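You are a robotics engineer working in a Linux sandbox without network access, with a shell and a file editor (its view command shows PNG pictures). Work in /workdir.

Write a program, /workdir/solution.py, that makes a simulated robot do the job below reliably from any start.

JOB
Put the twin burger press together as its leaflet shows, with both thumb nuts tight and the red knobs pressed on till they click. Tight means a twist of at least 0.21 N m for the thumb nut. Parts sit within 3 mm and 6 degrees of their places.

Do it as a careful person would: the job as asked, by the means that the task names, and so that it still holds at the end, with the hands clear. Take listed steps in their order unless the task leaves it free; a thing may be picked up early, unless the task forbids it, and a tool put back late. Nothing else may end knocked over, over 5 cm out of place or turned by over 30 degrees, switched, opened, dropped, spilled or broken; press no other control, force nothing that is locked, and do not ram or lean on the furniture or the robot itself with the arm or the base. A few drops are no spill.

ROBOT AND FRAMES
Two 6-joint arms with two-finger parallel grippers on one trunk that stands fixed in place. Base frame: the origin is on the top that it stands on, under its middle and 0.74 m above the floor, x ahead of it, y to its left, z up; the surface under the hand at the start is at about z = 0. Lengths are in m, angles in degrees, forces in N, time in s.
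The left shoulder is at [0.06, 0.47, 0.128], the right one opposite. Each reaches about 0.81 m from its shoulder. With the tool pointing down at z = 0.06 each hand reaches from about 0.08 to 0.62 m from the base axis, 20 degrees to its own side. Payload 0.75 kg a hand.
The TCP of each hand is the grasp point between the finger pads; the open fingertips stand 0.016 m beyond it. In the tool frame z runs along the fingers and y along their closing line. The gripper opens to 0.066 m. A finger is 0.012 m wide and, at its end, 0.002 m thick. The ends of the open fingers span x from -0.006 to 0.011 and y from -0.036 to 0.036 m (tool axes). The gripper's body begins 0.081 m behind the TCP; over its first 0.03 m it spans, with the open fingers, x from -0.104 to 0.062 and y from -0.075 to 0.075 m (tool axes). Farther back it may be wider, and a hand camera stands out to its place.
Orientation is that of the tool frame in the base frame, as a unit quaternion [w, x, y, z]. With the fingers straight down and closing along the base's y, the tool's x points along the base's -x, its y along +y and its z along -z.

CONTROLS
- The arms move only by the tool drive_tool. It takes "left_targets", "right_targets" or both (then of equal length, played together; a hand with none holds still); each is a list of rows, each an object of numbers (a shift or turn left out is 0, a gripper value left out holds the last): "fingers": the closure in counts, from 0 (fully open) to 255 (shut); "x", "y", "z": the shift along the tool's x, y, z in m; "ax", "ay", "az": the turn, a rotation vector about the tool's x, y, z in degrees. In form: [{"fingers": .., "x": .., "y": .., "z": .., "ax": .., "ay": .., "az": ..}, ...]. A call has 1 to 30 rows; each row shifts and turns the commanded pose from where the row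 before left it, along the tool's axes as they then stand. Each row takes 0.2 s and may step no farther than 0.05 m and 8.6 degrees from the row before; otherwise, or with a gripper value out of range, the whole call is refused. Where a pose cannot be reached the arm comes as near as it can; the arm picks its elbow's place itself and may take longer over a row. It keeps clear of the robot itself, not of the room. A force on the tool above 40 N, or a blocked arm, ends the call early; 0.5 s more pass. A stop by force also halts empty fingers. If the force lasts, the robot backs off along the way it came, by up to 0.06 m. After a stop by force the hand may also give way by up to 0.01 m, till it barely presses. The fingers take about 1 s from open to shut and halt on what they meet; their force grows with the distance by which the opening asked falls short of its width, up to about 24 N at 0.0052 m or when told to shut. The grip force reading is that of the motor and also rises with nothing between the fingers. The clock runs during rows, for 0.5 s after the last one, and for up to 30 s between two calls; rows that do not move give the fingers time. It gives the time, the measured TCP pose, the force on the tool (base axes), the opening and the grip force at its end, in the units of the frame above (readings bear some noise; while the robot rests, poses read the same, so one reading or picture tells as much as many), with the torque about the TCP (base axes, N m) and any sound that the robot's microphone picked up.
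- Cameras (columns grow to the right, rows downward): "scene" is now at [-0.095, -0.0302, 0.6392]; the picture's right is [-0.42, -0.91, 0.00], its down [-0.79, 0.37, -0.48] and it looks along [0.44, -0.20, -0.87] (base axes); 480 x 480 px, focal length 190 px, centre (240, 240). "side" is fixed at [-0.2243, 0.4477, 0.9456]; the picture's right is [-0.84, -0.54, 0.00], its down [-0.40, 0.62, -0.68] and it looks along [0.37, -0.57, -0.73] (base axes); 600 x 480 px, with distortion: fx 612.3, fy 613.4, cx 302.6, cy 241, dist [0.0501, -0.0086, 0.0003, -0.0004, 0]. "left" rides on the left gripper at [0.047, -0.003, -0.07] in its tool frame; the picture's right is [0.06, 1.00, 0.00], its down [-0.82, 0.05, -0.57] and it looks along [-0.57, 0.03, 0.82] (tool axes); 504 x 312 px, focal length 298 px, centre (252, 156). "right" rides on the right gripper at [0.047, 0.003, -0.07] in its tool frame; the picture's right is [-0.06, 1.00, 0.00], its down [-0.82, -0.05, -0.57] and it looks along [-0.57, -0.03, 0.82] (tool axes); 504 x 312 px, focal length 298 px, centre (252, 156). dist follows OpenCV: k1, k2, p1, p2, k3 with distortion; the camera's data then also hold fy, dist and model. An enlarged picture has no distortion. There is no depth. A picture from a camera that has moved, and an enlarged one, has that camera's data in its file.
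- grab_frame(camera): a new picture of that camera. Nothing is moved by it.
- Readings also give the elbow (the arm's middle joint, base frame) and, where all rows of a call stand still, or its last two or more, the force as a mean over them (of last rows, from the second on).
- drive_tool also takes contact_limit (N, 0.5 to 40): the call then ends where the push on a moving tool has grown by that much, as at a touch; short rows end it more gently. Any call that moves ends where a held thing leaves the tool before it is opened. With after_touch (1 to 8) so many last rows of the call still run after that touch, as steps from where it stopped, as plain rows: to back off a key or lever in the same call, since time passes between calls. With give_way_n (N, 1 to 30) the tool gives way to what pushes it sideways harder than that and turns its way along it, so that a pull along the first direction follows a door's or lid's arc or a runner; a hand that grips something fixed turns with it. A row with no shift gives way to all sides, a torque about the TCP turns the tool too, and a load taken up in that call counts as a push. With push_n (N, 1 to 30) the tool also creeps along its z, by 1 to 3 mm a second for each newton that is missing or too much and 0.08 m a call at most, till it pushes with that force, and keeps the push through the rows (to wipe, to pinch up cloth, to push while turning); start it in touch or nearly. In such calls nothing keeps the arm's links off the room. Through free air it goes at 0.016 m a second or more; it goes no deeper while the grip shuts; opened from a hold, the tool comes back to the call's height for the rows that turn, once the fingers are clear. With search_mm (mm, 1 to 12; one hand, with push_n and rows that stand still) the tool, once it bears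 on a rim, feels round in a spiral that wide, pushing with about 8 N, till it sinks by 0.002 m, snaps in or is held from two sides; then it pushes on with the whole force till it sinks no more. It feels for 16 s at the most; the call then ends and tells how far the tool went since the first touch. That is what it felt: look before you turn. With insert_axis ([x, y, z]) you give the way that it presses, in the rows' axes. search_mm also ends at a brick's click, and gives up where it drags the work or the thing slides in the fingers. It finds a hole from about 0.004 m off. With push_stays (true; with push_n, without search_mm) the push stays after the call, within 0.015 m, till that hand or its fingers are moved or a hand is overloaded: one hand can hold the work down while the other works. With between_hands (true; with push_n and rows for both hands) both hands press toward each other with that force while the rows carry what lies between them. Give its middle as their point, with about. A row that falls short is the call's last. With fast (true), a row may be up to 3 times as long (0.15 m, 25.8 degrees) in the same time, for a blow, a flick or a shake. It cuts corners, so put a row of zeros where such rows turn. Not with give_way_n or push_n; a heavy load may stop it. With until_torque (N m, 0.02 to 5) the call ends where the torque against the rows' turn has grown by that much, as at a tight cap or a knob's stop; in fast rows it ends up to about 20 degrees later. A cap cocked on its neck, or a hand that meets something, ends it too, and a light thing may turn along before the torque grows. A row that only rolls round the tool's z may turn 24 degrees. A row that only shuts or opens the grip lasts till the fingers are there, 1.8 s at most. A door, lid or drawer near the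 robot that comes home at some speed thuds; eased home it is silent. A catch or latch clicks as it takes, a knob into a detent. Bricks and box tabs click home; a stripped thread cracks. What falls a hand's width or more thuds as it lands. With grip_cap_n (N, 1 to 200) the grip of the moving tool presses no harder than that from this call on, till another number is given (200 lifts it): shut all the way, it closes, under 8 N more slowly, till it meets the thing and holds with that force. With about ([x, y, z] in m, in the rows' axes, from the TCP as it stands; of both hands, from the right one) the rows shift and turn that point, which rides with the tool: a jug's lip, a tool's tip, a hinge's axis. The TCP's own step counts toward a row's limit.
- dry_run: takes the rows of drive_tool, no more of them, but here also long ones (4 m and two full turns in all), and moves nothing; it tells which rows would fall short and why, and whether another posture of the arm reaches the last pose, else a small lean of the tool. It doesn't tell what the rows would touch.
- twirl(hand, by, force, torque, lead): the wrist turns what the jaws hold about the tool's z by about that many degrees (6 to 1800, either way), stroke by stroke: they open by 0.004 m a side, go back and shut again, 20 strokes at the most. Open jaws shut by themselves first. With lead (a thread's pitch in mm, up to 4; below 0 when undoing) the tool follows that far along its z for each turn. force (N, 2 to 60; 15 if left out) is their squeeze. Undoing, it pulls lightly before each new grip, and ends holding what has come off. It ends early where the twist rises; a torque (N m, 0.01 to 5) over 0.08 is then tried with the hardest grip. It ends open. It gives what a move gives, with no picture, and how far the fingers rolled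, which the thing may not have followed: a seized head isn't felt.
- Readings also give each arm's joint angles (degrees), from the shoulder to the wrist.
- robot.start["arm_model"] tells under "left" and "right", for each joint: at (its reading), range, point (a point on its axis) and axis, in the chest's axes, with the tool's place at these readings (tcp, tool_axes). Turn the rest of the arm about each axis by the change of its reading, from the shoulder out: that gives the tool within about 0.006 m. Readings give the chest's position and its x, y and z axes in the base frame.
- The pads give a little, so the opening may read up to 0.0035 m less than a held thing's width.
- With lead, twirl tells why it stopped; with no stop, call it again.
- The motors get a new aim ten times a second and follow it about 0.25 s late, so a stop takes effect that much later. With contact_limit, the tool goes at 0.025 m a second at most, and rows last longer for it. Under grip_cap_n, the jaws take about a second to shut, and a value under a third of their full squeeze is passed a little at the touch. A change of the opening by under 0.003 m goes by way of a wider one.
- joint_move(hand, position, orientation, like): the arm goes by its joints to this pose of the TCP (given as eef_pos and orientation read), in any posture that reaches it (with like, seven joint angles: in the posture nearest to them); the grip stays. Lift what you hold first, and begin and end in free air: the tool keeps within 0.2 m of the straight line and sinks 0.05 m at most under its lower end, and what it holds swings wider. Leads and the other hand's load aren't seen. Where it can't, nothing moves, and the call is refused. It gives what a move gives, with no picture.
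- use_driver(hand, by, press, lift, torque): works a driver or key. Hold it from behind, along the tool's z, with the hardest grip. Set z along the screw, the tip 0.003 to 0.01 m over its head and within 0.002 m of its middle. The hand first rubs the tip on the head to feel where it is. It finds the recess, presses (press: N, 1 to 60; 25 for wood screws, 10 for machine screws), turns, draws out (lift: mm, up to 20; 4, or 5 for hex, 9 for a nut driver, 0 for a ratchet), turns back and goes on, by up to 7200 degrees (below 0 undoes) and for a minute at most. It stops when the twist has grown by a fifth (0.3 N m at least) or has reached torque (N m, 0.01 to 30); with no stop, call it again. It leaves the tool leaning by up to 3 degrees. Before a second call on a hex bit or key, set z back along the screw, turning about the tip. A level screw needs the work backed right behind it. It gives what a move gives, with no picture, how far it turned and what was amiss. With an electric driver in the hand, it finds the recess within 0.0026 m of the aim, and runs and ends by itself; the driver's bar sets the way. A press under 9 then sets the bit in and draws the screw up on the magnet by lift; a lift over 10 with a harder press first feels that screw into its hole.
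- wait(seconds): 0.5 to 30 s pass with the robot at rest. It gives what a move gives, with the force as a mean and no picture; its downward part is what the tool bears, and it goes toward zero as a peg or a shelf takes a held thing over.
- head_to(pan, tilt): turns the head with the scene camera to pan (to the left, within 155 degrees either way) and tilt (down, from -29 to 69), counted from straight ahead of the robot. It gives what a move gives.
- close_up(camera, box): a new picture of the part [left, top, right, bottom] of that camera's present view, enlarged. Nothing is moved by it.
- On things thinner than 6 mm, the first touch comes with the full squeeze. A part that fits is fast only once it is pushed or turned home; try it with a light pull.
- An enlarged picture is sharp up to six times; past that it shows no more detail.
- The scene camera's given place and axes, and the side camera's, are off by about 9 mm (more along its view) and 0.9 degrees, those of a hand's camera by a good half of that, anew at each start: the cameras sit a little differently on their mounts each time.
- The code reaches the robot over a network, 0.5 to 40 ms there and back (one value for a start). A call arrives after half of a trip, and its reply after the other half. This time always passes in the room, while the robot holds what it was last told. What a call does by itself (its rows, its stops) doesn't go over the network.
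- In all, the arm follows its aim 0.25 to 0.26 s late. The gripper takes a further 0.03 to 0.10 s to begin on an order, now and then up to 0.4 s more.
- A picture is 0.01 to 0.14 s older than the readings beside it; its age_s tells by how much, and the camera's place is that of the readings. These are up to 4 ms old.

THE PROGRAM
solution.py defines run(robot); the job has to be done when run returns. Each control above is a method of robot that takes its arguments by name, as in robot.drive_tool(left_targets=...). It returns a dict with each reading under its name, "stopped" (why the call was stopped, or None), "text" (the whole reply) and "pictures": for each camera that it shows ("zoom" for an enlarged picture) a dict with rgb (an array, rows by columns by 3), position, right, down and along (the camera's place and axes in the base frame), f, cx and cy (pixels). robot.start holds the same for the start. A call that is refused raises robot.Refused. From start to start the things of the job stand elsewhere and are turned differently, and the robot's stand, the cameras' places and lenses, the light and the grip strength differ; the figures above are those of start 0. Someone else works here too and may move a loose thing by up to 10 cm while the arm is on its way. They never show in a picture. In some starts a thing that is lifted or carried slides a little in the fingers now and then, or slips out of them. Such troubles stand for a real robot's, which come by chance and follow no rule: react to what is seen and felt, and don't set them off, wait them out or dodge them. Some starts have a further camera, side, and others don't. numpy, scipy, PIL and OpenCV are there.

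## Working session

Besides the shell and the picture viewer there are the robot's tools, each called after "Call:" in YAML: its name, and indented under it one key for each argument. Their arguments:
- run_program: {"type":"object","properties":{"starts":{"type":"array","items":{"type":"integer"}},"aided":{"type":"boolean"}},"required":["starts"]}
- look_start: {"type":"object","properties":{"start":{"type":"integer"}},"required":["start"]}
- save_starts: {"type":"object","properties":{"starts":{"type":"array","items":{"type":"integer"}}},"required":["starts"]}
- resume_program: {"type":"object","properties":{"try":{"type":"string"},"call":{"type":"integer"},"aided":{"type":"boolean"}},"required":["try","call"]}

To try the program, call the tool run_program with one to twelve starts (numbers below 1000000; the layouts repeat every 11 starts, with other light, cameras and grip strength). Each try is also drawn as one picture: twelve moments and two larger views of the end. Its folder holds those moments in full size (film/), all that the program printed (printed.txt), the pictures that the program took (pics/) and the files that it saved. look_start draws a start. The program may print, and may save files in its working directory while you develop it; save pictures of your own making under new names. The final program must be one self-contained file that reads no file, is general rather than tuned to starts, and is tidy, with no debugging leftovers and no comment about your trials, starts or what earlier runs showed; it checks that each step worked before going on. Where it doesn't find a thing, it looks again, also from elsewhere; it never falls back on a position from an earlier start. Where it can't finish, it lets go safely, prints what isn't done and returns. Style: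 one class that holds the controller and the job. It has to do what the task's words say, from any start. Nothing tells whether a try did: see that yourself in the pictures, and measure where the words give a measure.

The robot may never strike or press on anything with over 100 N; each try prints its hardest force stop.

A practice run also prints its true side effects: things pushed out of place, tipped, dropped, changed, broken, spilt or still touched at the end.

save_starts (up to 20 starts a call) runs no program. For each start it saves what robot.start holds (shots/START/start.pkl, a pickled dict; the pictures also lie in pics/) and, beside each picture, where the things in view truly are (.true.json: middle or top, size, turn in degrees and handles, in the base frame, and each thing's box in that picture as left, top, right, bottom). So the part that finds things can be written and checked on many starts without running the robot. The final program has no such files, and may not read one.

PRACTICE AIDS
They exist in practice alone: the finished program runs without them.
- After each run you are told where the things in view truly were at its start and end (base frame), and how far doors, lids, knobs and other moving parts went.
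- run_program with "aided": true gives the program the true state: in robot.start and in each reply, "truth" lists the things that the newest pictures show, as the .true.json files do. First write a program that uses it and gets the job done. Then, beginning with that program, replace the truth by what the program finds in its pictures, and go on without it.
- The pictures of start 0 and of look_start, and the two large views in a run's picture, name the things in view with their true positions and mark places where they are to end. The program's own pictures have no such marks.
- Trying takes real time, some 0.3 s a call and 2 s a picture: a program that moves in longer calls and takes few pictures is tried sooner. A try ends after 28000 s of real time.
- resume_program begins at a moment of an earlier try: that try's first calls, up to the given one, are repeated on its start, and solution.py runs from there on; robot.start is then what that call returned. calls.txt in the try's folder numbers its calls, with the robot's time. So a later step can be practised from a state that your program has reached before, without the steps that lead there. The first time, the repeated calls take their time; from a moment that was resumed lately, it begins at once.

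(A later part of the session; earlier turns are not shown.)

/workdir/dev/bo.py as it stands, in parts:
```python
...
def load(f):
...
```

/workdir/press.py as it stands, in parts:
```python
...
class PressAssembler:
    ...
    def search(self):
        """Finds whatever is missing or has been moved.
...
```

```bash
cd /workdir && cat src/b_est.py
```

```text
class PressAssembler:
    def __init__(self, robot):
        self.robot, self.setbacks = robot, (RuntimeError, ValueError, robot.Refused)
        self.reading = robot.start
        self.errors = np.zeros(HEAD_CAMERA.stop)
        self.covariance = np.diag(np.r_[np.array([2, 1, 0.6, 4, 1.8, 1.8]) * DEG, [5 * MM] * 3, [0.6 * DEG] * 3,
                                        [10 * MM] * 3, [1 * DEG] * 3] ** 2)
        self.things, self.fitted = [], {}
        self.fingers = self.add("fingers")
        self.put(self.fingers, "hand", self.where("hand"), (0.1, 0.1, 0.1, 0.1))
        self.seen_from = self.posture()
        self.aim, self.sense, self.lag = self.tool_reading(), np.zeros(6), np.zeros(6)
        self.clicked = False
        self.wall, self.first_survey, self.clutter, self.room = pose(SHOULDER - 0.13 * EY), None, None, None
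        self.base = self.add("base")
        self.parts = [self.add(kind) for kind in FACES for step in STEPS if step[0] == kind]

    def call(self, control, **arguments):
        reply = getattr(self.robot, control)(**arguments)
        if "right_eef_pos" in reply:
            self.reading = reply
        self.clicked |= any(sound in str(reply.get("heard")) for sound in ("snap", "click"))
        return reply

    # ---- what the robot believes ----

    def tool_reading(self, hand="right"):
        w, x, y, z = self.reading[hand + "_orientation"]
        return pose(self.reading[hand + "_eef_pos"], Rotation.from_quat([x, y, z, w]).as_rotvec())

    def posture(self):
        return solve_arm(self.tool_reading())

    def hand(self, joints=None):
        """The tool's true pose at these joint readings, and its twists by the filter's state."""
        joints = self.posture() if joints is None else joints
        frames = chain(joints + self.errors[JOINTS])
        slopes = np.zeros((6, len(self.covariance)))
        slopes[:, JOINTS] = np.column_stack([twists(f)[:, 3:] @ axis for f, axis in zip(frames, AXES)])
        return frames[-1], slopes

    def frame(self, thing, joints=None):
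        """A thing's pose in the world, and its twists. It rests on the table, on a thing or in the hand."""
        if thing is None:
            return np.eye(4), np.zeros((6, len(self.covariance)))
        if thing == "hand":
            return self.hand(joints)
        carrier, slopes = self.frame(thing.carrier, joints)
        frame = carrier @ thing.pose
        slopes[:, thing.slot] += twists(frame)
        return frame, slopes

    def where(self, thing):
        return self.frame(thing)[0]

    def camera(self, picture):
        if picture.joints is None:
            frame, slopes, slot = picture.given, self.frame(None)[1], HEAD_CAMERA
        else:
            (frame, slopes), slot = self.hand(picture.joints), HAND_CAMERA
            frame = frame @ MOUNT
        frame = frame @ pose(*self.errors[slot].reshape(2, 3))
        slopes[:, slot] += twists(frame)
        return frame, slopes

    def add(self, kind):
        size = len(self.covariance)
        self.covariance = np.pad(self.covariance, (0, 6))
        thing = SimpleNamespace(kind=kind, shape=SHAPES[kind], number=len(self.things), slot=slice(size, size + 6),
                                carrier=None, pose=None, last_seen=None)
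        self.things.append(thing)
        return thing

    def put(self, thing, carrier, frame, spread):
        """Believes a thing to be at this world pose from now on, riding on the carrier."""
        thing.carrier, thing.pose = carrier, inverse(self.where(carrier)) @ frame
        self.covariance[thing.slot] = self.covariance[:, thing.slot] = 0
        self.loosen(thing, spread)

    def forget(self, thing):
        if thing.pose is not None:
            thing.last_seen, thing.carrier, thing.pose = self.where(thing), None, None

    def known(self):
        """The base and the parts, as far as their poses are known."""
        return [thing for thing in [self.base] + self.parts
                if thing.pose is not None and (thing.carrier is not self.base or self.base.pose is not None)]

    def held(self):
        return next((part for part in self.parts if part.carrier == "hand"), None)

    def loosen(self, thing, spread):
        """Adds doubt to a pose: sideways and upward in mm, then tilt and turn in degrees."""
        side, up, tilt, spin = spread
        doubt = np.array([side * MM, side * MM, up * MM, tilt * DEG, tilt * DEG, spin * DEG])
        self.covariance[thing.slot, thing.slot] += np.diag(doubt ** 2 + 1e-12)

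    def beliefs(self):
        return self.errors.copy(), [thing.pose for thing in self.things]

    def believe(self, beliefs, change=None):
        errors, poses = beliefs
        change = np.zeros(len(self.covariance)) if change is None else change
        self.errors = errors + change[:len(errors)]
        for thing, old in zip(self.things, poses):
            thing.pose = None if old is None else old @ pose(*change[thing.slot].reshape(2, 3))

    # ---- fitting edge models to pictures ----

    def develop(self, shot, from_hand):
        """A picture with its colour gradients and the posture in which it was taken."""
        rgb = np.sqrt(np.asarray(shot["rgb"], np.float32) * 255)
        smooth = cv2.GaussianBlur(rgb, (0, 0), 0.9)
        dx, dy = (cv2.Scharr(smooth, -1, *order) / 32 for order in ((1, 0), (0, 1)))
        noise = 0.3 + 0.8 * np.median(np.sqrt((dx * dx + dy * dy).sum(2)))
        dx, dy = dx / noise, dy / noise
        grain = np.dstack([(dx * dx - dy * dy).sum(2), (2 * dx * dy).sum(2)])
        given = pose(shot["position"], Rotation.from_matrix(
            np.column_stack([shot["right"], shot["down"], shot["along"]])).as_rotvec())
        return SimpleNamespace(
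            rgb=np.asarray(shot["rgb"]), given=given, focal=shot["f"], size=np.array(rgb.shape[1::-1]),
            centre=np.array([shot["cx"], shot["cy"]]) - 0.5, opening=self.opening(),
            joints=self.posture() if from_hand else None, slopes=(dx, dy),
            grain=grain / (np.linalg.norm(grain, axis=2, keepdims=True) + 12))

    @staticmethod
    def project(picture, camera, points):
        local = apply(inverse(camera), points)
        return picture.centre + picture.focal * local[..., :2] / np.maximum(local[..., 2:], 0.004)

    def open_view(self, picture):
        """A mask: 2 where the view is open, 1 where the fingers cover it and 0 along the picture's edge."""
        mask = np.full(picture.size[::-1] - 6, 2, np.uint8)
        if picture.joints is not None:
            camera = inverse(self.hand(picture.joints)[0]) @ self.camera(picture)[0]
            for side in 1, -1:
                corners = (FINGER * MM + picture.opening / 2 * EY) * [1, side, 1]
                hull = cv2.convexHull(self.project(picture, camera, corners).astype(np.int32) - 3)
                cv2.fillConvexPoly(mask, hull, 1)
                cv2.polylines(mask, [hull], True, 1, int(picture.focal / 40) + 1)
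        return np.pad(mask, 3)

    @staticmethod
    def blocked(solid, starts, eye, margin):
        """Which sight lines from these points to the eye pass through the solid grown by the margin."""
        ways = eye - starts + 1e-9

        def between(axis, low, high):
            ends = np.array([low - margin - starts[:, axis], high + margin - starts[:, axis]]) / ways[:, axis]
            return ends.min(0), ends.max(0)

        def within(x, radius):
            offset, square = starts[:, :2] - [x, 0], (ways[:, :2] ** 2).sum(1)
            middle = -(offset * ways[:, :2]).sum(1) / square
            half = np.sqrt(np.maximum(middle ** 2 - ((offset ** 2).sum(1) - radius ** 2) / square, 0))
            return middle - half, middle + half

        def overlap(*spans):
            return np.max([s[0] for s in spans], 0).clip(0), np.min([s[1] for s in spans], 0).clip(None, 1)

        hit = np.zeros(len(starts), bool)
        for x, radius, bore, low, high in solid.tubes:
            enter, leave = overlap(within(x, radius + margin), between(2, low, high))
            first, last = within(x, np.maximum(bore - margin, 0) * (bore > 0))
            hit |= (enter < leave) & ((enter < first) | (leave > last))
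        if solid.slab is not None:
            x, y, z = solid.slab
            enter, leave = overlap(between(0, -x, x), between(1, -y, y), between(2, 0, z))
            hit |= enter < leave
        return hit

    def edges_of(self, thing, picture, eye):
        """The samples of a thing's edges that make its outline from this eye: where they are, which way is
        outward, and how the state moves them that way."""
        frame, slopes = self.frame(thing, picture.joints)
        points, tangents, first, second, rounding = np.split(thing.shape.edges, [3, 6, 9, 12], 1)
        if thing.kind == "fingers":
            points = points + np.sign(points * EY) * (picture.opening / 2 - HALF_GAP * MM)
        across = unit(np.cross(tangents, apply(inverse(frame), eye) - points))
        across[(across * (first + second)).sum(1) < 0] *= -1
        seen = ((across * first).sum(1) >= 0) & ((across * second).sum(1) >= 0)
        points, across = apply(frame, points + rounding * across)[seen], across[seen] @ frame[:3, :3].T
        return points, across, np.hstack([across, np.cross(points, across)]) @ slopes, thing.shape.features[seen]

    def outline(self, picture, thing, mask):
        """The thing's visible edge samples in the picture; the base's take in the parts that are fitted to it."""
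        camera, camera_slopes = self.camera(picture)
        members = [thing] + [part for part in self.fitted.values() if part.carrier is thing]
        edges = [self.edges_of(member, picture, camera[:3, 3]) for member in members]
        owners = np.repeat([member.number for member in members], [len(edge[0]) for edge in edges])
        points, across, slopes, features = (np.concatenate(column) for column in zip(*edges))
        pixels = self.project(picture, camera, points)
        seen = sample(mask, pixels[None])[0] > (thing.kind != "fingers")
        seen[seen] = ~self.blocked(FOOT, points[seen] - FOOT_PLACE, camera[:3, 3] - FOOT_PLACE, 0)
        for other in self.known():
            if seen.any():
                local = inverse(self.frame(other, picture.joints)[0])
                margin = np.where(owners[seen] == other.number, -0.4, 1.8 if other.carrier == "hand" else 0.8) * MM
                seen[seen] = ~self.blocked(other.shape, apply(local, points[seen]), apply(local, camera[:3, 3]), margin)
        points, across = points[seen], across[seen]
        normals = across @ camera[:3, :2]
        depths = (points - camera[:3, 3]) @ camera[:3, 2]
        return SimpleNamespace(
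            pixels=pixels[seen], normals=unit(normals), scale=depths * np.linalg.norm(normals, axis=1) / picture.focal,
            slopes=slopes[seen] - np.hstack([across, np.cross(points, across)]) @ camera_slopes,
            features=(features + FEATURES * owners)[seen])

    @staticmethod
    def nearest_edges(picture, outline, reach):
        """For each sample, the offset of the best edge within reach along its normal, and its weight."""
        normals = outline.normals[:, None]
        reach = np.maximum(reach / outline.scale, 1.5)[:, None]
        steps = np.arange(-np.ceil(reach.max()) - 1, np.ceil(reach.max()) + 1.1, 0.5)
        dx, dy = (sample(slope, outline.pixels[:, None] + steps[:, None] * normals) for slope in picture.slopes)
        across = np.linalg.norm(dx * normals[..., :1] + dy * normals[..., 1:], axis=-1)
        along = np.linalg.norm(dy * normals[..., :1] - dx * normals[..., 1:], axis=-1)
        before, here, after = across[:, :-2], across[:, 1:-1], across[:, 2:]
        offsets = steps[1:-1] + 0.25 * (before - after) / np.minimum(before - 2 * here + after, -1e-6)
        clear = (here - 1.5 * along[:, 1:-1] - 0.7).clip(0) * (here >= before) * (here > after) * (abs(offsets) < reach)
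        weights = clear / (clear + 2)
        best = np.arange(len(reach)), (weights * np.exp(-1.5 * (steps[1:-1] / reach) ** 2)).argmax(1)
        return offsets[best].clip(-99, 99) * outline.scale, weights[best]

    @staticmethod
    def best_shifts(picture, outline, reach, groups):
        """Shifts each group of samples as a whole to where it meets most edges; gives offsets and weights."""
        scale, count = np.median(outline.scale), int(np.clip(reach / MM, 6, 20))
        field = cv2.GaussianBlur(picture.grain, (0, 0), 0.6 * reach / count / scale)
        steps = np.linspace(-1, 1, 2 * count + 1) * reach / scale
        shifts = np.dstack(np.meshgrid(steps, steps)).reshape(-1, 2)
        shifts = shifts[np.linalg.norm(shifts, axis=1) <= steps[-1]]
        x, y = outline.normals.T
        met = np.einsum("nsk,nk->ns", sample(field, outline.pixels[:, None] + shifts),
                        np.column_stack([x * x - y * y, 2 * x * y]))
        offsets, weights = np.zeros((2, len(x)))
        for members in (groups == group for group in np.unique(groups)):
            score = met[members].mean(0) * (1 - 0.2 * (shifts ** 2).sum(1) / steps[-1] ** 2)
            offsets[members] = outline.normals[members] @ shifts[score.argmax()] * outline.scale[members]
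            weights[members] = np.clip(3 * score.max(), 0, 1) * min(1, 30 / members.sum(), members.sum() / 12)
        return offsets, weights

    def match(self, pictures, thing, reach):
        """Moves the beliefs to where the thing's edges show, each sought up to reach from where it is expected.

        Returns the share of the expected edges that show, and the covariance that goes with the result.
        """
        start, change = self.beliefs(), np.zeros(len(self.covariance))
        stages = [("whole", reach)]
        stages += [("features", window * MM) for window in (14, 10, 7, 5, 3.5, 2.5) if window * MM < reach / 2]
        stages += [("samples", window * MM) for window in (1.6, 1.2, 0.9, 0.7, 0.5, 0.5)]
        masks = [self.open_view(picture) for picture in pictures]
        for stage, window in stages:
            rows, found = [], np.zeros((2, FEATURES * len(self.things)))
            for picture, mask in zip(pictures, masks):
                outline = self.outline(picture, thing, mask)
                if len(outline.scale) < 6:
                    continue
                if stage == "samples":
                    offsets, weights = self.nearest_edges(picture, outline, window)
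                    found += [np.bincount(outline.features, hits, found.shape[1]) for hits in (weights > 0.25, None)]
                else:
                    offsets, weights = self.best_shifts(picture, outline, window, outline.features * (stage != "whole"))
                noise = np.hypot(0.4 * MM if stage == "samples" else window / 5, 1.5 * outline.scale)
                rows.append((outline.slopes, offsets + outline.slopes @ change, weights / noise ** 2,
                             np.maximum(window / 4, outline.scale)))
            if not rows:
                return 0, self.covariance
            slopes, offsets, weights, slack = (np.concatenate(column) for column in zip(*rows))
            trust = weights
            for _ in range(4):
                information = slopes.T @ (slopes * trust[:, None])
                posterior = np.linalg.solve(np.eye(len(change)) + self.covariance @ information, self.covariance)
                change = posterior @ (slopes.T @ (trust * offsets))
                trust = weights / (1 + ((offsets - slopes @ change) / slack) ** 2)
            self.believe(start, change)
        counts = np.minimum(found[1], 25)
        share = (counts * found[0] / np.maximum(found[1], 1)).sum() / max(counts.sum(), 20)
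        return share, (posterior + posterior.T) / 2

    def fit(self, pictures, thing, reach, enough=0.65):
        """Takes over the match if the thing shows enough of its edges, and tells whether it did."""
        start = self.beliefs()
        share, covariance = self.match(pictures, thing, reach)
        if share >= enough:
            self.covariance = covariance
        else:
            self.believe(start)
        return share >= enough

    def follow_up(self, pictures, thing, *doubts):
        """Fits a thing that may have moved. A greater doubt counts only where it explains clearly more."""
        enough = 0.6 if thing.carrier == "hand" else min(CERTAIN[thing.kind] + 0.05, 0.65)
        start, prior, result = self.beliefs(), self.covariance, None
        for doubt in doubts:
            if enough < 0.93:
                self.covariance = prior.copy()
                self.loosen(thing, doubt)
                share, covariance = self.match(pictures, thing, (2.5 + 2 * doubt[0]) * MM)
                if share >= enough:
                    enough, result = share + 0.08, (self.beliefs(), covariance)
                self.believe(start)
        beliefs, self.covariance = result or (start, prior)
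        self.believe(beliefs)
        return result is not None

    def try_poses(self, pictures, thing, frames, doubt, fewest=0):
        """Matches a thing from each of these world poses, without believing any. Of the one that explains
        most edges, and has more than the fewest samples in view, gives the share that shows and its pose."""
        start, prior, results = self.beliefs(), self.covariance, []
        reach = (2.5 + 2 * doubt[0] + doubt[2] * DEG * HANDLING[thing.kind].height) * MM
        for frame in frames:
            self.covariance = 0 * prior
            self.put(thing, thing.carrier, frame, doubt)
            share, frame = self.match(pictures, thing, reach)[0], self.where(thing)
            count = self.samples_in_view(pictures, thing)
            if count > fewest and apply(frame, thing.shape.hull)[:, 2].min() > -5 * MM:
                results.append(((share - 0.6) * count, share, frame))
        self.covariance = prior
        self.believe(start)
        return max(results, key=lambda result: result[0], default=(0, 0, None))[1:]

    def samples_in_view(self, pictures, thing):
        return sum(len(self.outline(picture, thing, self.open_view(picture)).pixels) for picture in pictures)

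    def guess(self, pictures, thing, carrier, frames, doubt, enough=0.7):
        """Fits the thing from the first of these world poses at which it shows; it is forgotten if none does."""
        for frame in frames:
            self.put(thing, carrier, frame, doubt)
            if self.fit(pictures, thing, (2.5 + 2 * doubt[0]) * MM, enough):
                return True
        self.forget(thing)
        return False
```

```bash
cd /workdir/runs/060_start78 && python3 - <<'E'
import glob,cv2,numpy as np,os
fs=sorted(glob.glob('pics/*.png'),key=lambda f:int(os.path.basename(f).split('_')[0]))
fs=[f for f in fs if int(os.path.basename(f).split('_')[0]) in range(1050,1065) or int(os.path.basename(f).split('_')[0])>=1092]
print(fs)
ims=[]
for f in fs:
    im=cv2.resize(cv2.imread(f),(420,260));cv2.putText(im,os.path.basename(f)[:-4],(5,20),0,.6,(0,255,255),2);ims.append(im)
while len(ims)%4: ims.append(0*ims[0])
cv2.imwrite('/tmp/m.jpg',np.vstack([np.hstack(ims[i:i+4]) for i in range(0,len(ims),4)]))
E
```

```text
['pics/1051_right.png', 'pics/1052_zoom.png', 'pics/1094_right.png', 'pics/1095_zoom.png', 'pics/1096_zoom.png', 'pics/1098_right.png', 'pics/1099_zoom.png', 'pics/1110_right.png', 'pics/1111_zoom.png', 'pics/1114_right.png', 'pics/1115_zoom.png', 'pics/1116_zoom.png', 'pics/1118_right.png', 'pics/1119_zoom.png', 'pics/1120_zoom.png', 'pics/1130_right.png', 'pics/1131_zoom.png', 'pics/1135_right.png', 'pics/1136_zoom.png', 'pics/1137_zoom.png', 'pics/1139_right.png', 'pics/1140_zoom.png', 'pics/1151_right.png', 'pics/1152_zoom.png', 'pics/1155_right.png', 'pics/1156_zoom.png', 'pics/1157_zoom.png', 'pics/1159_right.png', 'pics/1160_zoom.png', 'pics/1161_zoom.png', 'pics/1170_right.png', 'pics/1171_zoom.png']
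```

View /tmp/m.jpg

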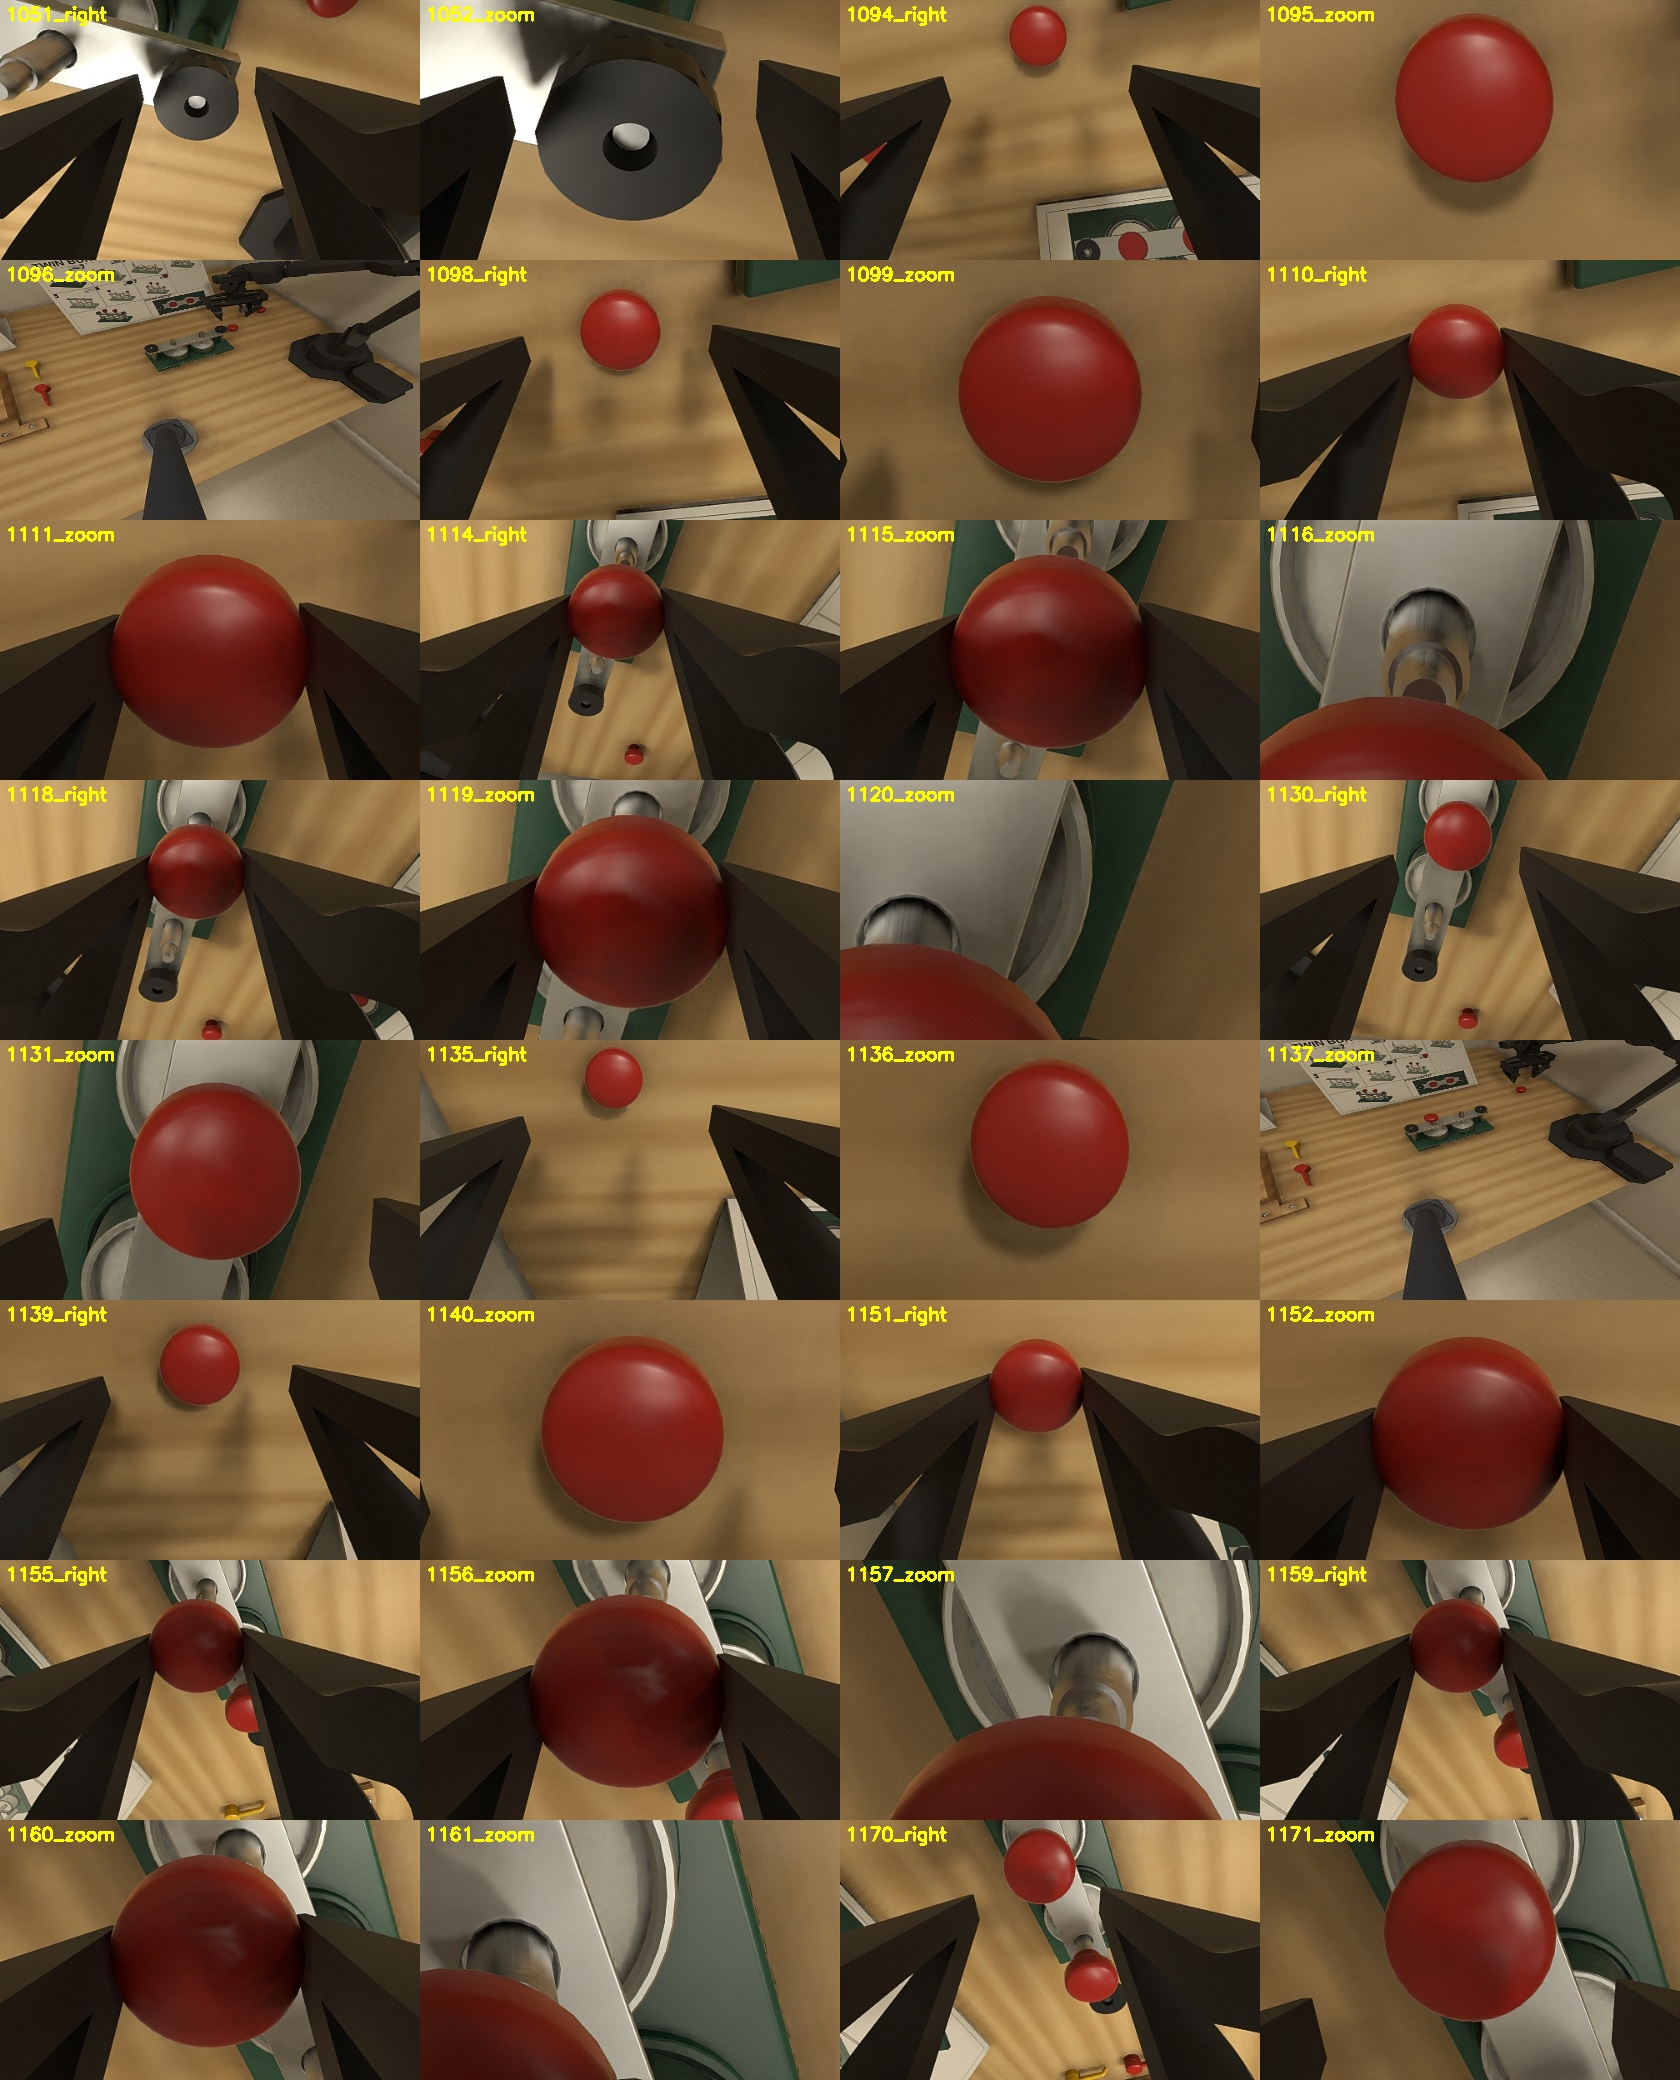

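```bash
cd /workdir && python3 - <<'E'
import glob,re,numpy as np
np.set_printoptions(suppress=True,precision=1,linewidth=200)
R=[]
for f in sorted(glob.glob('runs/0[3-6]*/log.txt')):
    step=None
    for l in open(f):
        m=re.search(r'>> do_step (\w+)',l)
        if m: step=m.group(1)
        if step=='knob' and re.search(r'fit#\d+ plunger ok',l) and 'on base' in l:
            v=np.array(re.search(r'on base \[(.*?)\]',l).group(1).split(),float);t=np.array(re.search(r'tilt \[(.*?)\]',l).group(1).split(),float)
            sh=re.search(r'ok ([0-9. ]+) at',l).group(1).split()
            R.append((np.hypot(abs(v[0])-36,v[1]),v[2]-27,np.hypot(*t),len(sh),f,l.strip()[:170]))
a=np.array([r[:3] for r in R]);print(len(a));print(np.percentile(a,[0,5,50,95,99,100],axis=0))
for r in R:
    if r[0]>2 or abs(r[1])>1.3 or r[2]>2.5: print(r[4][5:20],r[5])
E
```

```text
159
[[ 0.  -1.9  0. ]
 [ 0.1 -0.6  0. ]
 [ 0.4  0.   0.1]
 [ 2.1  0.   1.3]
 [ 2.9  0.4  1.8]
 [ 3.5  0.6  3.3]]
031_start57/log 782  884.5    fit#192 plunger ok 0.40 0.75 at [ 321.9 -154.6   26.8] d [ 2.6  0.6 -0.2] tilt [1.1 0.3] on base [35.9 -2.6 26.8]
031_start64/log 866 1069.3    fit#221 plunger ok 0.00 0.55 at [ 325.5 -235.4   26.7] d [ 2.5  0.9 -0.3] tilt [1.3 0.4] on base [36.7 -2.9 26.7]
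038_start10/log 1072 1424.5    fit#224 plunger ok 0.00 0.50 at [ 255.9 -142.9   26.9] d [ 3.1 -0.1 -0.2] tilt [ 1.5 -0.1] on base [36.1 -3.5 26.8]
038_start7/log. 875 1141.7    fit#203 plunger ok 0.67 0.00 at [ 305.8 -222.4   25.6] d [-0.   0.1 -0.1] tilt [-1.1  0.2] on base [37.6 -0.9 25.5]
038_start7/log. 990 1339.1    fit#231 plunger ok 0.70 0.90 at [ 306.7 -223.2   26.6] d [ 2.3  0.7 -0.4] tilt [-1.2  0.4] on base [36.8 -1.9 26.6]
038_start7/log. 994 1341.6    fit#234 plunger ok 0.90 at [ 306.9 -223.2   25.8] d [ 0.1  0.  -0.1] tilt [-1.2  0.4] on base [36.7 -2.1 25.7]
038_start7/log. 1002 1349.7    fit#237 plunger ok 0.82 0.00 at [ 306.7 -223.3   25.2] d [-0.   0.1 -0.2] tilt [-1.1  0.3] on base [36.8 -2.1 25.1]
048_start12/log 1045 1385.6    fit#255 plunger ok 0.35 0.77 at [ 254.4 -135.3   26.9] d [ 2.5  0.8 -0.2] tilt [2.1 0.4] on base [36.8 -2.2 26.9]
048_start12/log 1055 1404.3    fit#258 plunger ok 0.77 0.78 at [ 254.4 -136.7   26.5] d [ 0.1 -0.2 -0. ] tilt [3.  1.4] on base [35.9 -2.4 26.5]
061_start83/log 754  945.4    fit#186 plunger ok 0.00 0.76 at [ 307.8 -228.2   27. ] d [ 2.7 -0.9  0. ] tilt [ 0.7 -0.3] on base [35.2 -2.8 27. ]
```

```bash
cd /workdir && n=$(grep -n "!! " runs/061_start83/log.txt | head -1 | cut -d: -f1); sed -n "$((n-22)),$((n+45))p" runs/061_start83/log.txt | cut -c1-190; awk '{printf "%s", ($4=="drive_tool"?"d":$4=="grab_frame"?"G":$4=="close_up"?"c":$4=="dry_run"?"?":"J"); if (NR%100==0) printf "  %s %s\n",$1,$2}' runs/060_start79/calls.txt; grep -v "drive_tool$\|grab_frame$\|close_up$\|dry_run$" runs/060_start79/calls.txt
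```

```text
 306  375.6  >> do_step plunger -1
 306  375.6   >> take plunger
 307  377.7    grip 66 -> 65.5
 308  377.7    DRY row 7, 8, 9, 10, 11 (row 7: the arm would meet the robot's body; short by 0.024 m and 0.0 d
 309  377.7    choose q [-35.  -30.6 151.4  -1.   65.1  -8. ] lean 6 room 0.52
 311  385.3    move 29 to [ 178.5 -554.7  163.2] err [-0.1  3.5 -1.1] lag 0.6 F [-1.8  2.1 -1.3]
 313  385.3    fit#91 plunger ok 0.92 at [ 164.  -549.2    0. ] d [-1.5 -1.   0. ] tilt [-0. -0.] 
 315  388.2    move 7 to [ 172.8 -553.6  118.5] err [ 2.1 -0.5  1.1] lag 0.6 F [-0.2 -0.3  1.6]
 317  388.2    fit#92 plunger ok 0.91 at [ 164.  -548.7    0. ] d [-0.   0.5  0. ] tilt [-0. -0.] 
 318  389.8    grip 30 -> 30.4
 319  391.6    move 4 to [ 172.3 -552.9  113.5] err [-0.9 -0.4 -1.4] lag 0.8 F [0.5 0.1 2. ]
 320  392.7    move 1 to [ 172.5 -553.2  112. ] err [-0.4  0.5 -0. ] lag 0.7 F [-0.8 -0.1  1.5]
 321  394.9    move 6 to [ 171.2 -552.4  102.1] err [1.  0.4 0.2] lag 0.8 F [-0.3 -0.1  1.6]
 322  397.0    move 6 to [ 170.3 -551.9   92.4] err [0.7 0.3 0.3] lag 0.9 F [ 0.4 -0.   2. ]
 323  399.2    move 6 to [ 169.4 -551.5   82.8] err [ 0.2 -0.5  0.4] lag 0.9 F [0.4 0.8 2.3]
 324  401.3    move 6 to [ 168.5 -551.    73.3] err [ 0.6 -0.7 -0.4] lag 1.1 F [-0.3  0.2  2. ]
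 325  403.3    move 5 to [ 167.6 -550.6   63.9] err [1.4 0.2 5.6] lag 0.8 F [-0.7 -0.5  1.8]
 326  405.1    move 4 to [ 167.6 -550.6   63.9] err [1.1 0.4 5.3] lag 1.8 F [-0.8 -0.2  1.8]
 327  406.8    move 4 to [ 167.6 -550.6   63.9] err [0.9 0.3 5. ] lag 3.0 F [-0.1  0.7  1.8]
 328  408.6    move 4 to [ 167.6 -550.6   63.9] err [0.7 0.1 3. ] lag 3.0 F [-0.2 -0.1  1.4]
 329  409.3    CALL drive_tool {} right hand out of reach, approached as far as the arm can: row 1 (row 1: the arm would meet the robot's body; short by 0.004 m and 1.0 degrees) tool [ 168.3
 329  409.3    move 3 to [ 167.6 -550.6   63.9] err [0.6 0.2 2.9] lag 0.0 F [ 0.1 -0.7  1.2]
 329  409.3    !! take the fingers met something at the plunger
 329  409.3   >> recover plunger -1 plunger
 331  411.8    grip 42 -> 42.6
 331  411.8    >> back_off 0.115
 332  414.6     move 9 to [ 167.8 -550.5  130.6] err [-0.3  0.1 -1.8] lag 0.3 F [ 0.6 -0.7 -2. ]
 333  415.9    grip 66 -> 65.5
 333  415.9    >> search
 334  420.0     move 15 to [ 340. -440.  270.] err [ 0.3 -0.9 -3.7] lag 1.0 F [-2.8 -0.9 -1.7]
 335  420.0   >> mend_rings
 336  420.0    choose q [ 41.9  -7.8 110.   -0.   77.8  44. ] lean 0 room 3.97
 337  424.5    move 12 to [ 291.9 -261.9  170. ] err [-1.3  0.6  0.2] lag 0.7 F [0.2 0.  1.7]
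 340  424.5    fit#93 base ok 0.85 0.84 at [ 305.8 -262.5    0. ] d [-0.1 -0.  -0. ] tilt [-0.  0.] yaw 87.7
 340  424.5    fit#94 ring ok 0.87 at [ 307.5 -226.4   17.2] d [-0.   0.   0.1] tilt [-0.  -0.1] on base [36.1 -0.3 17.2] 
 340  424.5    fit#95 ring ok 0.91 at [ 304.1 -297.8   17.2] d [0.  0.1 0.1] tilt [-0.3  0.1] on base [-35.4   0.3  17.1] 
 340  424.5   >> take plunger
 341  426.5    grip 66 -> 65.5
 342  426.5    DRY row 7, 8, 9, 10, 11 (row 7: the arm would meet the robot's body; short by 0.031 m and 0.0 d
 343  426.5    DRY row 10 (row 10: the arm would meet the robot's body; short by 0.003 m and 0.0 degrees; anot
 344  426.5    DRY row 7, 8, 9, 10, 11 (row 7: the arm would meet the robot's body; short by 0.024 m and 0.0 d
 345  426.5    DRY row 7, 8, 9, 10, 11 (row 7: the arm would meet the robot's body; short by 0.028 m and 0.0 d
 346  426.5    DRY row 6, 7, 8, 9, 10, 11 (row 6: the arm would meet the robot's body; short by 0.004 m and 0.
 347  426.5    DRY row 7, 8, 9, 10, 11 (row 7: the arm would meet the robot's body; short by 0.03 m and 0.0 de
 348  426.5    DRY row 6, 7, 8, 9, 10, 11 (row 6: the arm would meet the robot's body; short by 0.006 m and 0.
 349  426.5    DRY row 7, 8, 9, 10, 11 (row 7: the arm would meet the robot's body; short by 0.024 m and 0.0 d
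 350  426.5    DRY row 6, 7, 8, 9, 10, 11 (row 6: the arm would meet the robot's body; short by 0.007 m and 0.
 351  426.5    choose q [-37.1 -30.7 151.5  -0.   65.2  -0. ] lean 6 room 0.46
 351  426.5    TIGHT way 0.29 to [ 175.9 -557.5  163.3]
 352  432.5    move 22 to [ 175.9 -557.5  163.3] err [ 0.1 -1.5  1.3] lag 0.7 F [-1.8  1.7 -1.2]
 354  432.5    fit#96 plunger ok 0.96 at [ 164.6 -549.     0. ] d [ 0.3 -0.3 -0. ] tilt [-0. -0.] 
 356  435.4    move 7 to [ 172.4 -554.9  118.5] err [ 0.2 -0.9  0.7] lag 0.7 F [-0.1  0.   1.8]
 358  435.4    fit#97 plunger ok 0.92 at [ 164.5 -549.    -0. ] d [-0.1 -0.  -0. ] tilt [-0. -0.] 
 359  437.0    grip 30 -> 30.4
 360  438.7    move 4 to [ 171.9 -554.7  113.5] err [-0.9 -0.1  0.2] lag 0.4 F [ 0.  -0.5  2. ]
 361  439.9    move 1 to [ 172.  -554.8  113.6] err [-0.1  0.5 -0.2] lag 0.4 F [-0.3 -0.   1.3]
 362  442.0    move 6 to [ 171.1 -554.   103.5] err [ 1.2  0.4 -0.4] lag 0.4 F [-0.3  0.2  1.8]
 363  444.2    move 6 to [ 170.2 -553.4   93.2] err [-0.4 -0.4  1. ] lag 0.8 F [-0.4 -0.1  1.9]
 364  446.4    move 6 to [ 169.4 -552.8   84.2] err [-0.  -0.5 -1.7] lag 0.8 F [0.1 0.1 2. ]
 365  448.5    move 6 to [ 168.5 -552.1   72.6] err [0.9 0.3 0.7] lag 0.7 F [-0.   0.3  1.7]
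 366  450.5    move 5 to [ 167.8 -551.5   63.9] err [-0.6 -1.   1.7] lag 1.0 F [ 0.1 -0.   1.5]
 367  451.8    move 2 to [ 167.8 -551.5   63.9] err [-0.8 -0.9  1.5] lag 1.8 F [0.2 0.4 1.3]
 368  453.2    move 2 to [ 167.8 -551.5   63.9] err [-1.  -0.8  1.3] lag 2.6 F [-0.1  0.3  1.2]
 369  454.5    move 2 to [ 167.8 -551.5   63.9] err [-0.5 -0.7  1.1] lag 3.0 F [-0.1 -0.7  2. ]
 370  455.9    move 2 to [ 167.8 -551.5   63.9] err [-0.5 -0.6  0.9] lag 3.0 F [ 0.1 -0.2  2.1]
 371  457.2    grip 0 -> 11.0
 372  460.0    move 9 to [ 197.1 -545.7   69.6] err [-1.9  1.9 -0.2] lag 3.0 F [-2.5  1.1 -1.5]
 373  461.9    move 5 to [ 197.7 -545.6   99.3] err [1.8 0.2 0.4] lag 2.3 F [ 0.6 -0.1 -3.7]
dJGccccccdGcdGc?dGc?dGc?dGc?dGc?dGc?dGcd?ddGccdGcdddddddddG?dGdGddddddddddddGdddGcd?dGccdGcddddddddd  100 116.0
ddddG?ddGdGddddddddddddGdddGcd?dGccdGcddddddGc?dddddd?dGc?dGc?dGc?dGc?ddGcdccccccc?dGccd?dGccdGcdddd  200 236.9
ddGc?dGccdGccdddddGccdddGcd?ddGccdGcdddddddddGc?dGccdGccddddGccdddGc?dGccd????dGccdGcddddddddddddGc?  300 338.9
dGcddddddddd?dGccdGcdddddddddddG?ddGcdGcdddddddGcdddGcd??????????????????????dGccddddddc?dGccd??????  400 436.3
??????????????????????????????????????????????????????dGccdGcdddddddddG?ddGcdGcdddddddddddddddGccddd  500 499.4
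Gc?dGcc?d?dGcdGdddddddddddG?dGdGdddddddddddddddddddGddddGd?dGccdGcdddddddGc?dddddddccccccc?dGc?dGc?d  600 624.5
dGcd?dGccdGcdddddddddddGc?dGcddddddddd?ddGc?dGc?ddGcd?dGccdGcdddddddddddGc?dGcddddddddd?ddGc?dGc?ddG  700 794.3
cd?dGccdGcdddddddGc?dGcdGcddddddGcdddGcdddddddGcddddddddGcddddddddGcddddddGcdddddGcddddddddddddddddd  800 940.6
ddGcdddddddddddddddddddddddGcddddddddddddGcd?dGccdGcdddddddGc?dGcdGcdddddGcdddGcdddddGcdddddddGcdddd  900 1061.4
ddddddGcddddddddddGcdddddddGcdddddddddddGcdddddddddddddddddddddGcdddddddddddddddGcd?dGccdGcddddddddG  1000 1189.4
c?dGccdGccdddddddddGccdddddGcd?dGccdGcdddddddddGc?dGccdGccdddddddddddGcdddddGcddddd2 3.5 s head_to
```

```bash
cd /workdir/runs/060_start79 && sed -n 350,395p calls.txt | awk '{printf "%s:%s:%s ",$1,$2,substr($4,1,3)}'; echo; ls pics | grep png | sort -n | awk -F_ '$1>340 && $1<520' | tr '\n' ' '; ls film; n=$(grep -n ">> do_step plunger" ../061_start79/log.txt | cut -d: -f1 | tail -1); sed -n "$n,$((n+28))p" ../061_start79/log.txt | grep -v DRY | cut -c1-170;  n=$(grep -n ">> do_step plunger" ../061_start79/log.txt | cut -d: -f1 | head -1); sed -n "$n,$((n+150))p" ../061_start79/log.txt | grep -v DRY | head -30| cut -c1-170
```

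```text
350:405.0:dri 351:406.1:dri 352:409.2:dri 353:409.2:gra 354:409.3:clo 355:411.1:dri 356:411.2:dry 357:411.2:dry 358:411.2:dry 359:411.2:dry 360:411.2:dry 361:411.2:dry 362:411.2:dry 363:411.2:dry 364:411.2:dry 365:411.2:dry 366:411.2:dry 367:411.2:dry 368:411.2:dry 369:411.3:dry 370:411.3:dry 371:411.3:dry 372:411.3:dry 373:411.3:dry 374:411.3:dry 375:411.3:dry 376:411.3:dry 377:411.3:dry 378:417.9:dri 379:417.9:gra 380:417.9:clo 381:418.0:clo 382:419.4:dri 383:420.8:dri 384:421.7:dri 385:423.2:dri 386:424.1:dri 387:429.7:dri 388:429.7:clo 389:430.6:dry 390:434.4:dri 391:434.4:gra 392:434.5:clo 393:434.5:clo 394:436.2:dri 395:436.3:dry 
352_right.png 353_zoom.png 354_zoom.png 356_right.png 357_zoom.png 370_right.png 374_right.png 375_zoom.png 378_right.png 379_zoom.png 387_right.png 388_zoom.png 392_right.png 393_zoom.png 419_right.png 420_zoom.png 421_zoom.png 428_zoom.png 431_right.png 432_zoom.png 433_zoom.png 497_right.png 498_zoom.png 499_zoom.png 501_right.png 502_zoom.png 512_right.png 517_right.png 518_zoom.png 00_0s.png
01_42s.png
02_88s.png
03_129s.png
04_202s.png
05_283s.png
06_443s.png
07_612s.png
08_769s.png
09_899s.png
10_1108s.png
11_1287s.png
 349  419.8  >> do_step plunger -1
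 349  419.8   >> take plunger
 350  422.2    grip 66 -> 65.9
 362  422.2    choose q [-47.6 -39.4 156.    1.4  57.6 -12.2] lean 6 room 0.03
 364  429.8    move 30 to [ 151.9 -567.6  163.9] err [ 4.   0.2 -5. ] lag 3.0 F [0.3 1.6 2.6]
 366  429.8    fit#94 plunger ok 0.86 at [ 156.3 -571.4   -0. ] d [-2.6  1.3  0. ] tilt [-0. -0.] 
 368  432.4    move 6 to [ 153.1 -569.1  119.1] err [ 1.4 -1.7  1.4] lag 3.0 F [-0.8 -0.   2. ]
 370  432.4    fit#95 plunger ok 0.85 0.84 at [ 156.  -571.4   -0. ] d [-0.2 -0.  -0. ] tilt [-0. -0.] 
 371  434.0    grip 30 -> 30.0
 372  435.7    move 4 to [ 153.3 -569.4  114.1] err [ 0.1  0.9 -0.8] lag 3.0 F [-0.3 -0.1  2.2]
 373  437.8    move 6 to [ 154.2 -570.1  103.5] err [ 1.7  0.2 -0.1] lag 3.0 F [-0.9  0.2  2.1]
 374  439.9    move 6 to [ 155.1 -570.7   93.4] err [1.7 2.  0.3] lag 3.0 F [-0.6  0.2  1.9]
 375  442.1    move 6 to [ 155.9 -571.3   83.7] err [ 3.1  1.7 -0.1] lag 3.0 F [-0.1  0.4  1.8]
 376  444.2    move 6 to [ 156.7 -571.9   73.5] err [2.2 3.8 0.3] lag 3.0 F [-0.9  0.2  2. ]
 377  446.3    move 6 to [ 157.5 -572.5   64.6] err [ 2.7  2.1 -0.7] lag 3.0 F [-0.6  0.3  1.4]
 378  447.4    grip 0 -> 10.9
 379  449.5    move 6 to [ 178.6 -568.8   68.7] err [ 2.1  3.1 -0.2] lag 3.0 F [-2.5  0.9 -1.7]
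 380  451.4    move 5 to [ 177.5 -564.6   98.3] err [-0.4  0.7  1.2] lag 3.0 F [ 0.7  0.2 -3.5]
 263  309.3  >> do_step plunger 1
 263  309.3   >> mend_rings
 264  309.3    choose q [45.   4.3 95.9 -0.  79.9 39. ] lean 0 room 6.05
 265  315.7    move 24 to [ 326.6 -203.4  170. ] err [-0.5  0.1  3.2] lag 0.6 F [ 0.7  0.9 -1.5]
 268  315.7    fit#73 base ok 0.82 0.85 at [ 340.5 -201.9   -0. ] d [-0.1  0.  -0. ] tilt [-0.1  0.1] yaw 95.9
 268  315.7    fit#74 ring ok 0.80 0.81 at [ 336.7 -166.7   17.1] d [-0.1 -0.1  0.1] tilt [-0.1 -0.1] on base [35.4  0.2 17.1] 
 268  315.7    fit#75 ring ok 0.86 at [ 343.5 -237.9   17.2] d [-0.   0.   0.1] tilt [-0.4  0.1] on base [-36.    0.7  17.2] 
 268  315.7   >> take plunger
 269  317.9    grip 66 -> 65.9
 270  317.9    choose q [ 33.1 -20.5 146.5   0.   72.    0. ] lean 18 room 1.13
 271  321.6    move 13 to [ 195.8 -381.5  157. ] err [0.6 0.2 2. ] lag 0.6 F [1.9 1.8 0.5]
 273  321.6    fit#76 plunger ok 0.97 at [ 163.  -400.7   -0. ] d [-2.1  0.9  0. ] tilt [0. 0.] 
 275  324.4    move 7 to [ 182.1 -388.3  114.2] err [-0.3  2.  -0.5] lag 0.6 F [0.  0.4 1.8]
 277  324.4    fit#77 plunger ok 0.97 at [ 163.1 -400.5    0. ] d [0.1 0.1 0. ] tilt [0. 0.] 
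 278  325.9    grip 30 -> 30.0
 279  327.4    move 3 to [ 180.9 -389.   109.4] err [ 1.  -1.2  0.5] lag 0.6 F [1.6 1.8 0.7]
 280  328.5    move 1 to [ 181.9 -388.5  109.6] err [-0.2 -0.6  0.5] lag 0.6 F [2.  1.  0.5]
 281  329.6    move 1 to [ 181.9 -388.3  109.9] err [-0.4 -0.3 -0.2] lag 0.6 F [1.4 0.3 0.3]
 282  331.7    move 6 to [ 178.4 -390.6  100.4] err [ 0.4  1.2 -1.4] lag 0.6 F [ 0.3 -0.1  1.8]
 283  333.9    move 6 to [ 175.6 -392.4   89.9] err [ 0.1 -0.5  1.6] lag 0.6 F [2.5 1.1 0.9]
 284  336.0    move 6 to [ 173.4 -393.9   81.8] err [-0.9 -0.7 -0.8] lag 0.5 F [0.1 0.2 1.7]
 285  338.1    move 6 to [ 170.5 -395.8   71.2] err [ 0.7  0.7 -0.5] lag 0.7 F [0.6 0.6 1.7]
 286  340.0    move 5 to [ 168.4 -397.1   63.5] err [1.3 1.1 1.6] lag 0.5 F [2.1 1.4 0.2]
 287  341.3    move 2 to [ 168.4 -397.1   63.5] err [0.8 0.7 1.2] lag 0.9 F [ 0.7 -0.1  1.5]
 288  342.6    move 2 to [ 168.4 -397.1   63.5] err [0.5 0.4 1. ] lag 1.5 F [0.4 0.2 1.1]
 289  343.9    move 2 to [ 168.4 -397.1   63.5] err [-0.3  0.4 -0.1] lag 1.6 F [-1.9 -0.7 -0.8]
 290  345.3    grip 0 -> 10.9
 291  347.8    move 8 to [ 190.  -381.6   68.5] err [-1.3 -1.2  0.1] lag 2.0 F [-2.2 -1.6 -2. ]
 292  349.7    move 5 to [ 196.6 -378.1   97.1] err [0.2 1.6 0.6] lag 2.2 F [-0.4 -0.2 -3.2]
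 294  349.7    fit#78 plunger ok 0.90 at [ 191.6 -379.3   34.4] d [ 0.2 -0.3  0.2] tilt [-0.1 -0.6] in hand [-13.4  -0.4  62.2] 18 
```

```bash
cd /workdir/runs/060_start79 && python3 - <<'E'
import glob,cv2,numpy as np,os,json
fs=['pics/%s.png'%x for x in '419_right 420_zoom 421_zoom 428_zoom 431_right 432_zoom 497_right 498_zoom 499_zoom 501_right 512_right 517_right'.split()]
ims=[]
for f in fs:
    im=cv2.resize(cv2.imread(f),(480,300));cv2.putText(im,os.path.basename(f)[:-4],(5,20),0,.6,(0,255,255),2);ims.append(im)
    if 'right' in f:
        j=json.load(open(f[:-3]+'json'));print(f,{k:j[k] for k in j if k in('position','along','right')})
while len(ims)%3: ims.append(0*ims[0])
cv2.imwrite('/tmp/m.jpg',np.vstack([np.hstack(ims[i:i+3]) for i in range(0,len(ims),3)]))
E
```

```text
pics/419_right.png {'position': [0.1116, -0.5291, 0.2319], 'right': [0.7126, 0.7008, -0.0353], 'along': [0.4558, -0.5006, -0.736]}
pics/431_right.png {'position': [0.2801, -0.2038, 0.2368], 'right': [-0.0751, 0.9966, -0.0353], 'along': [0.6118, 0.0181, -0.7908]}
pics/497_right.png {'position': [0.107, -0.5339, 0.2282], 'right': [0.6017, 0.7965, -0.0586], 'along': [0.5114, -0.4405, -0.7378]}
pics/501_right.png {'position': [0.1096, -0.5412, 0.1846], 'right': [0.6067, 0.7936, -0.0461], 'along': [0.5038, -0.4287, -0.7499]}
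pics/512_right.png {'position': [0.1275, -0.5378, 0.1812], 'right': [0.6101, 0.7908, -0.0501], 'along': [0.5085, -0.4392, -0.7407]}
pics/517_right.png {'position': [0.3377, -0.2841, 0.2566], 'right': [-0.9799, 0.1957, -0.0377], 'along': [0.1514, 0.608, -0.7794]}
```

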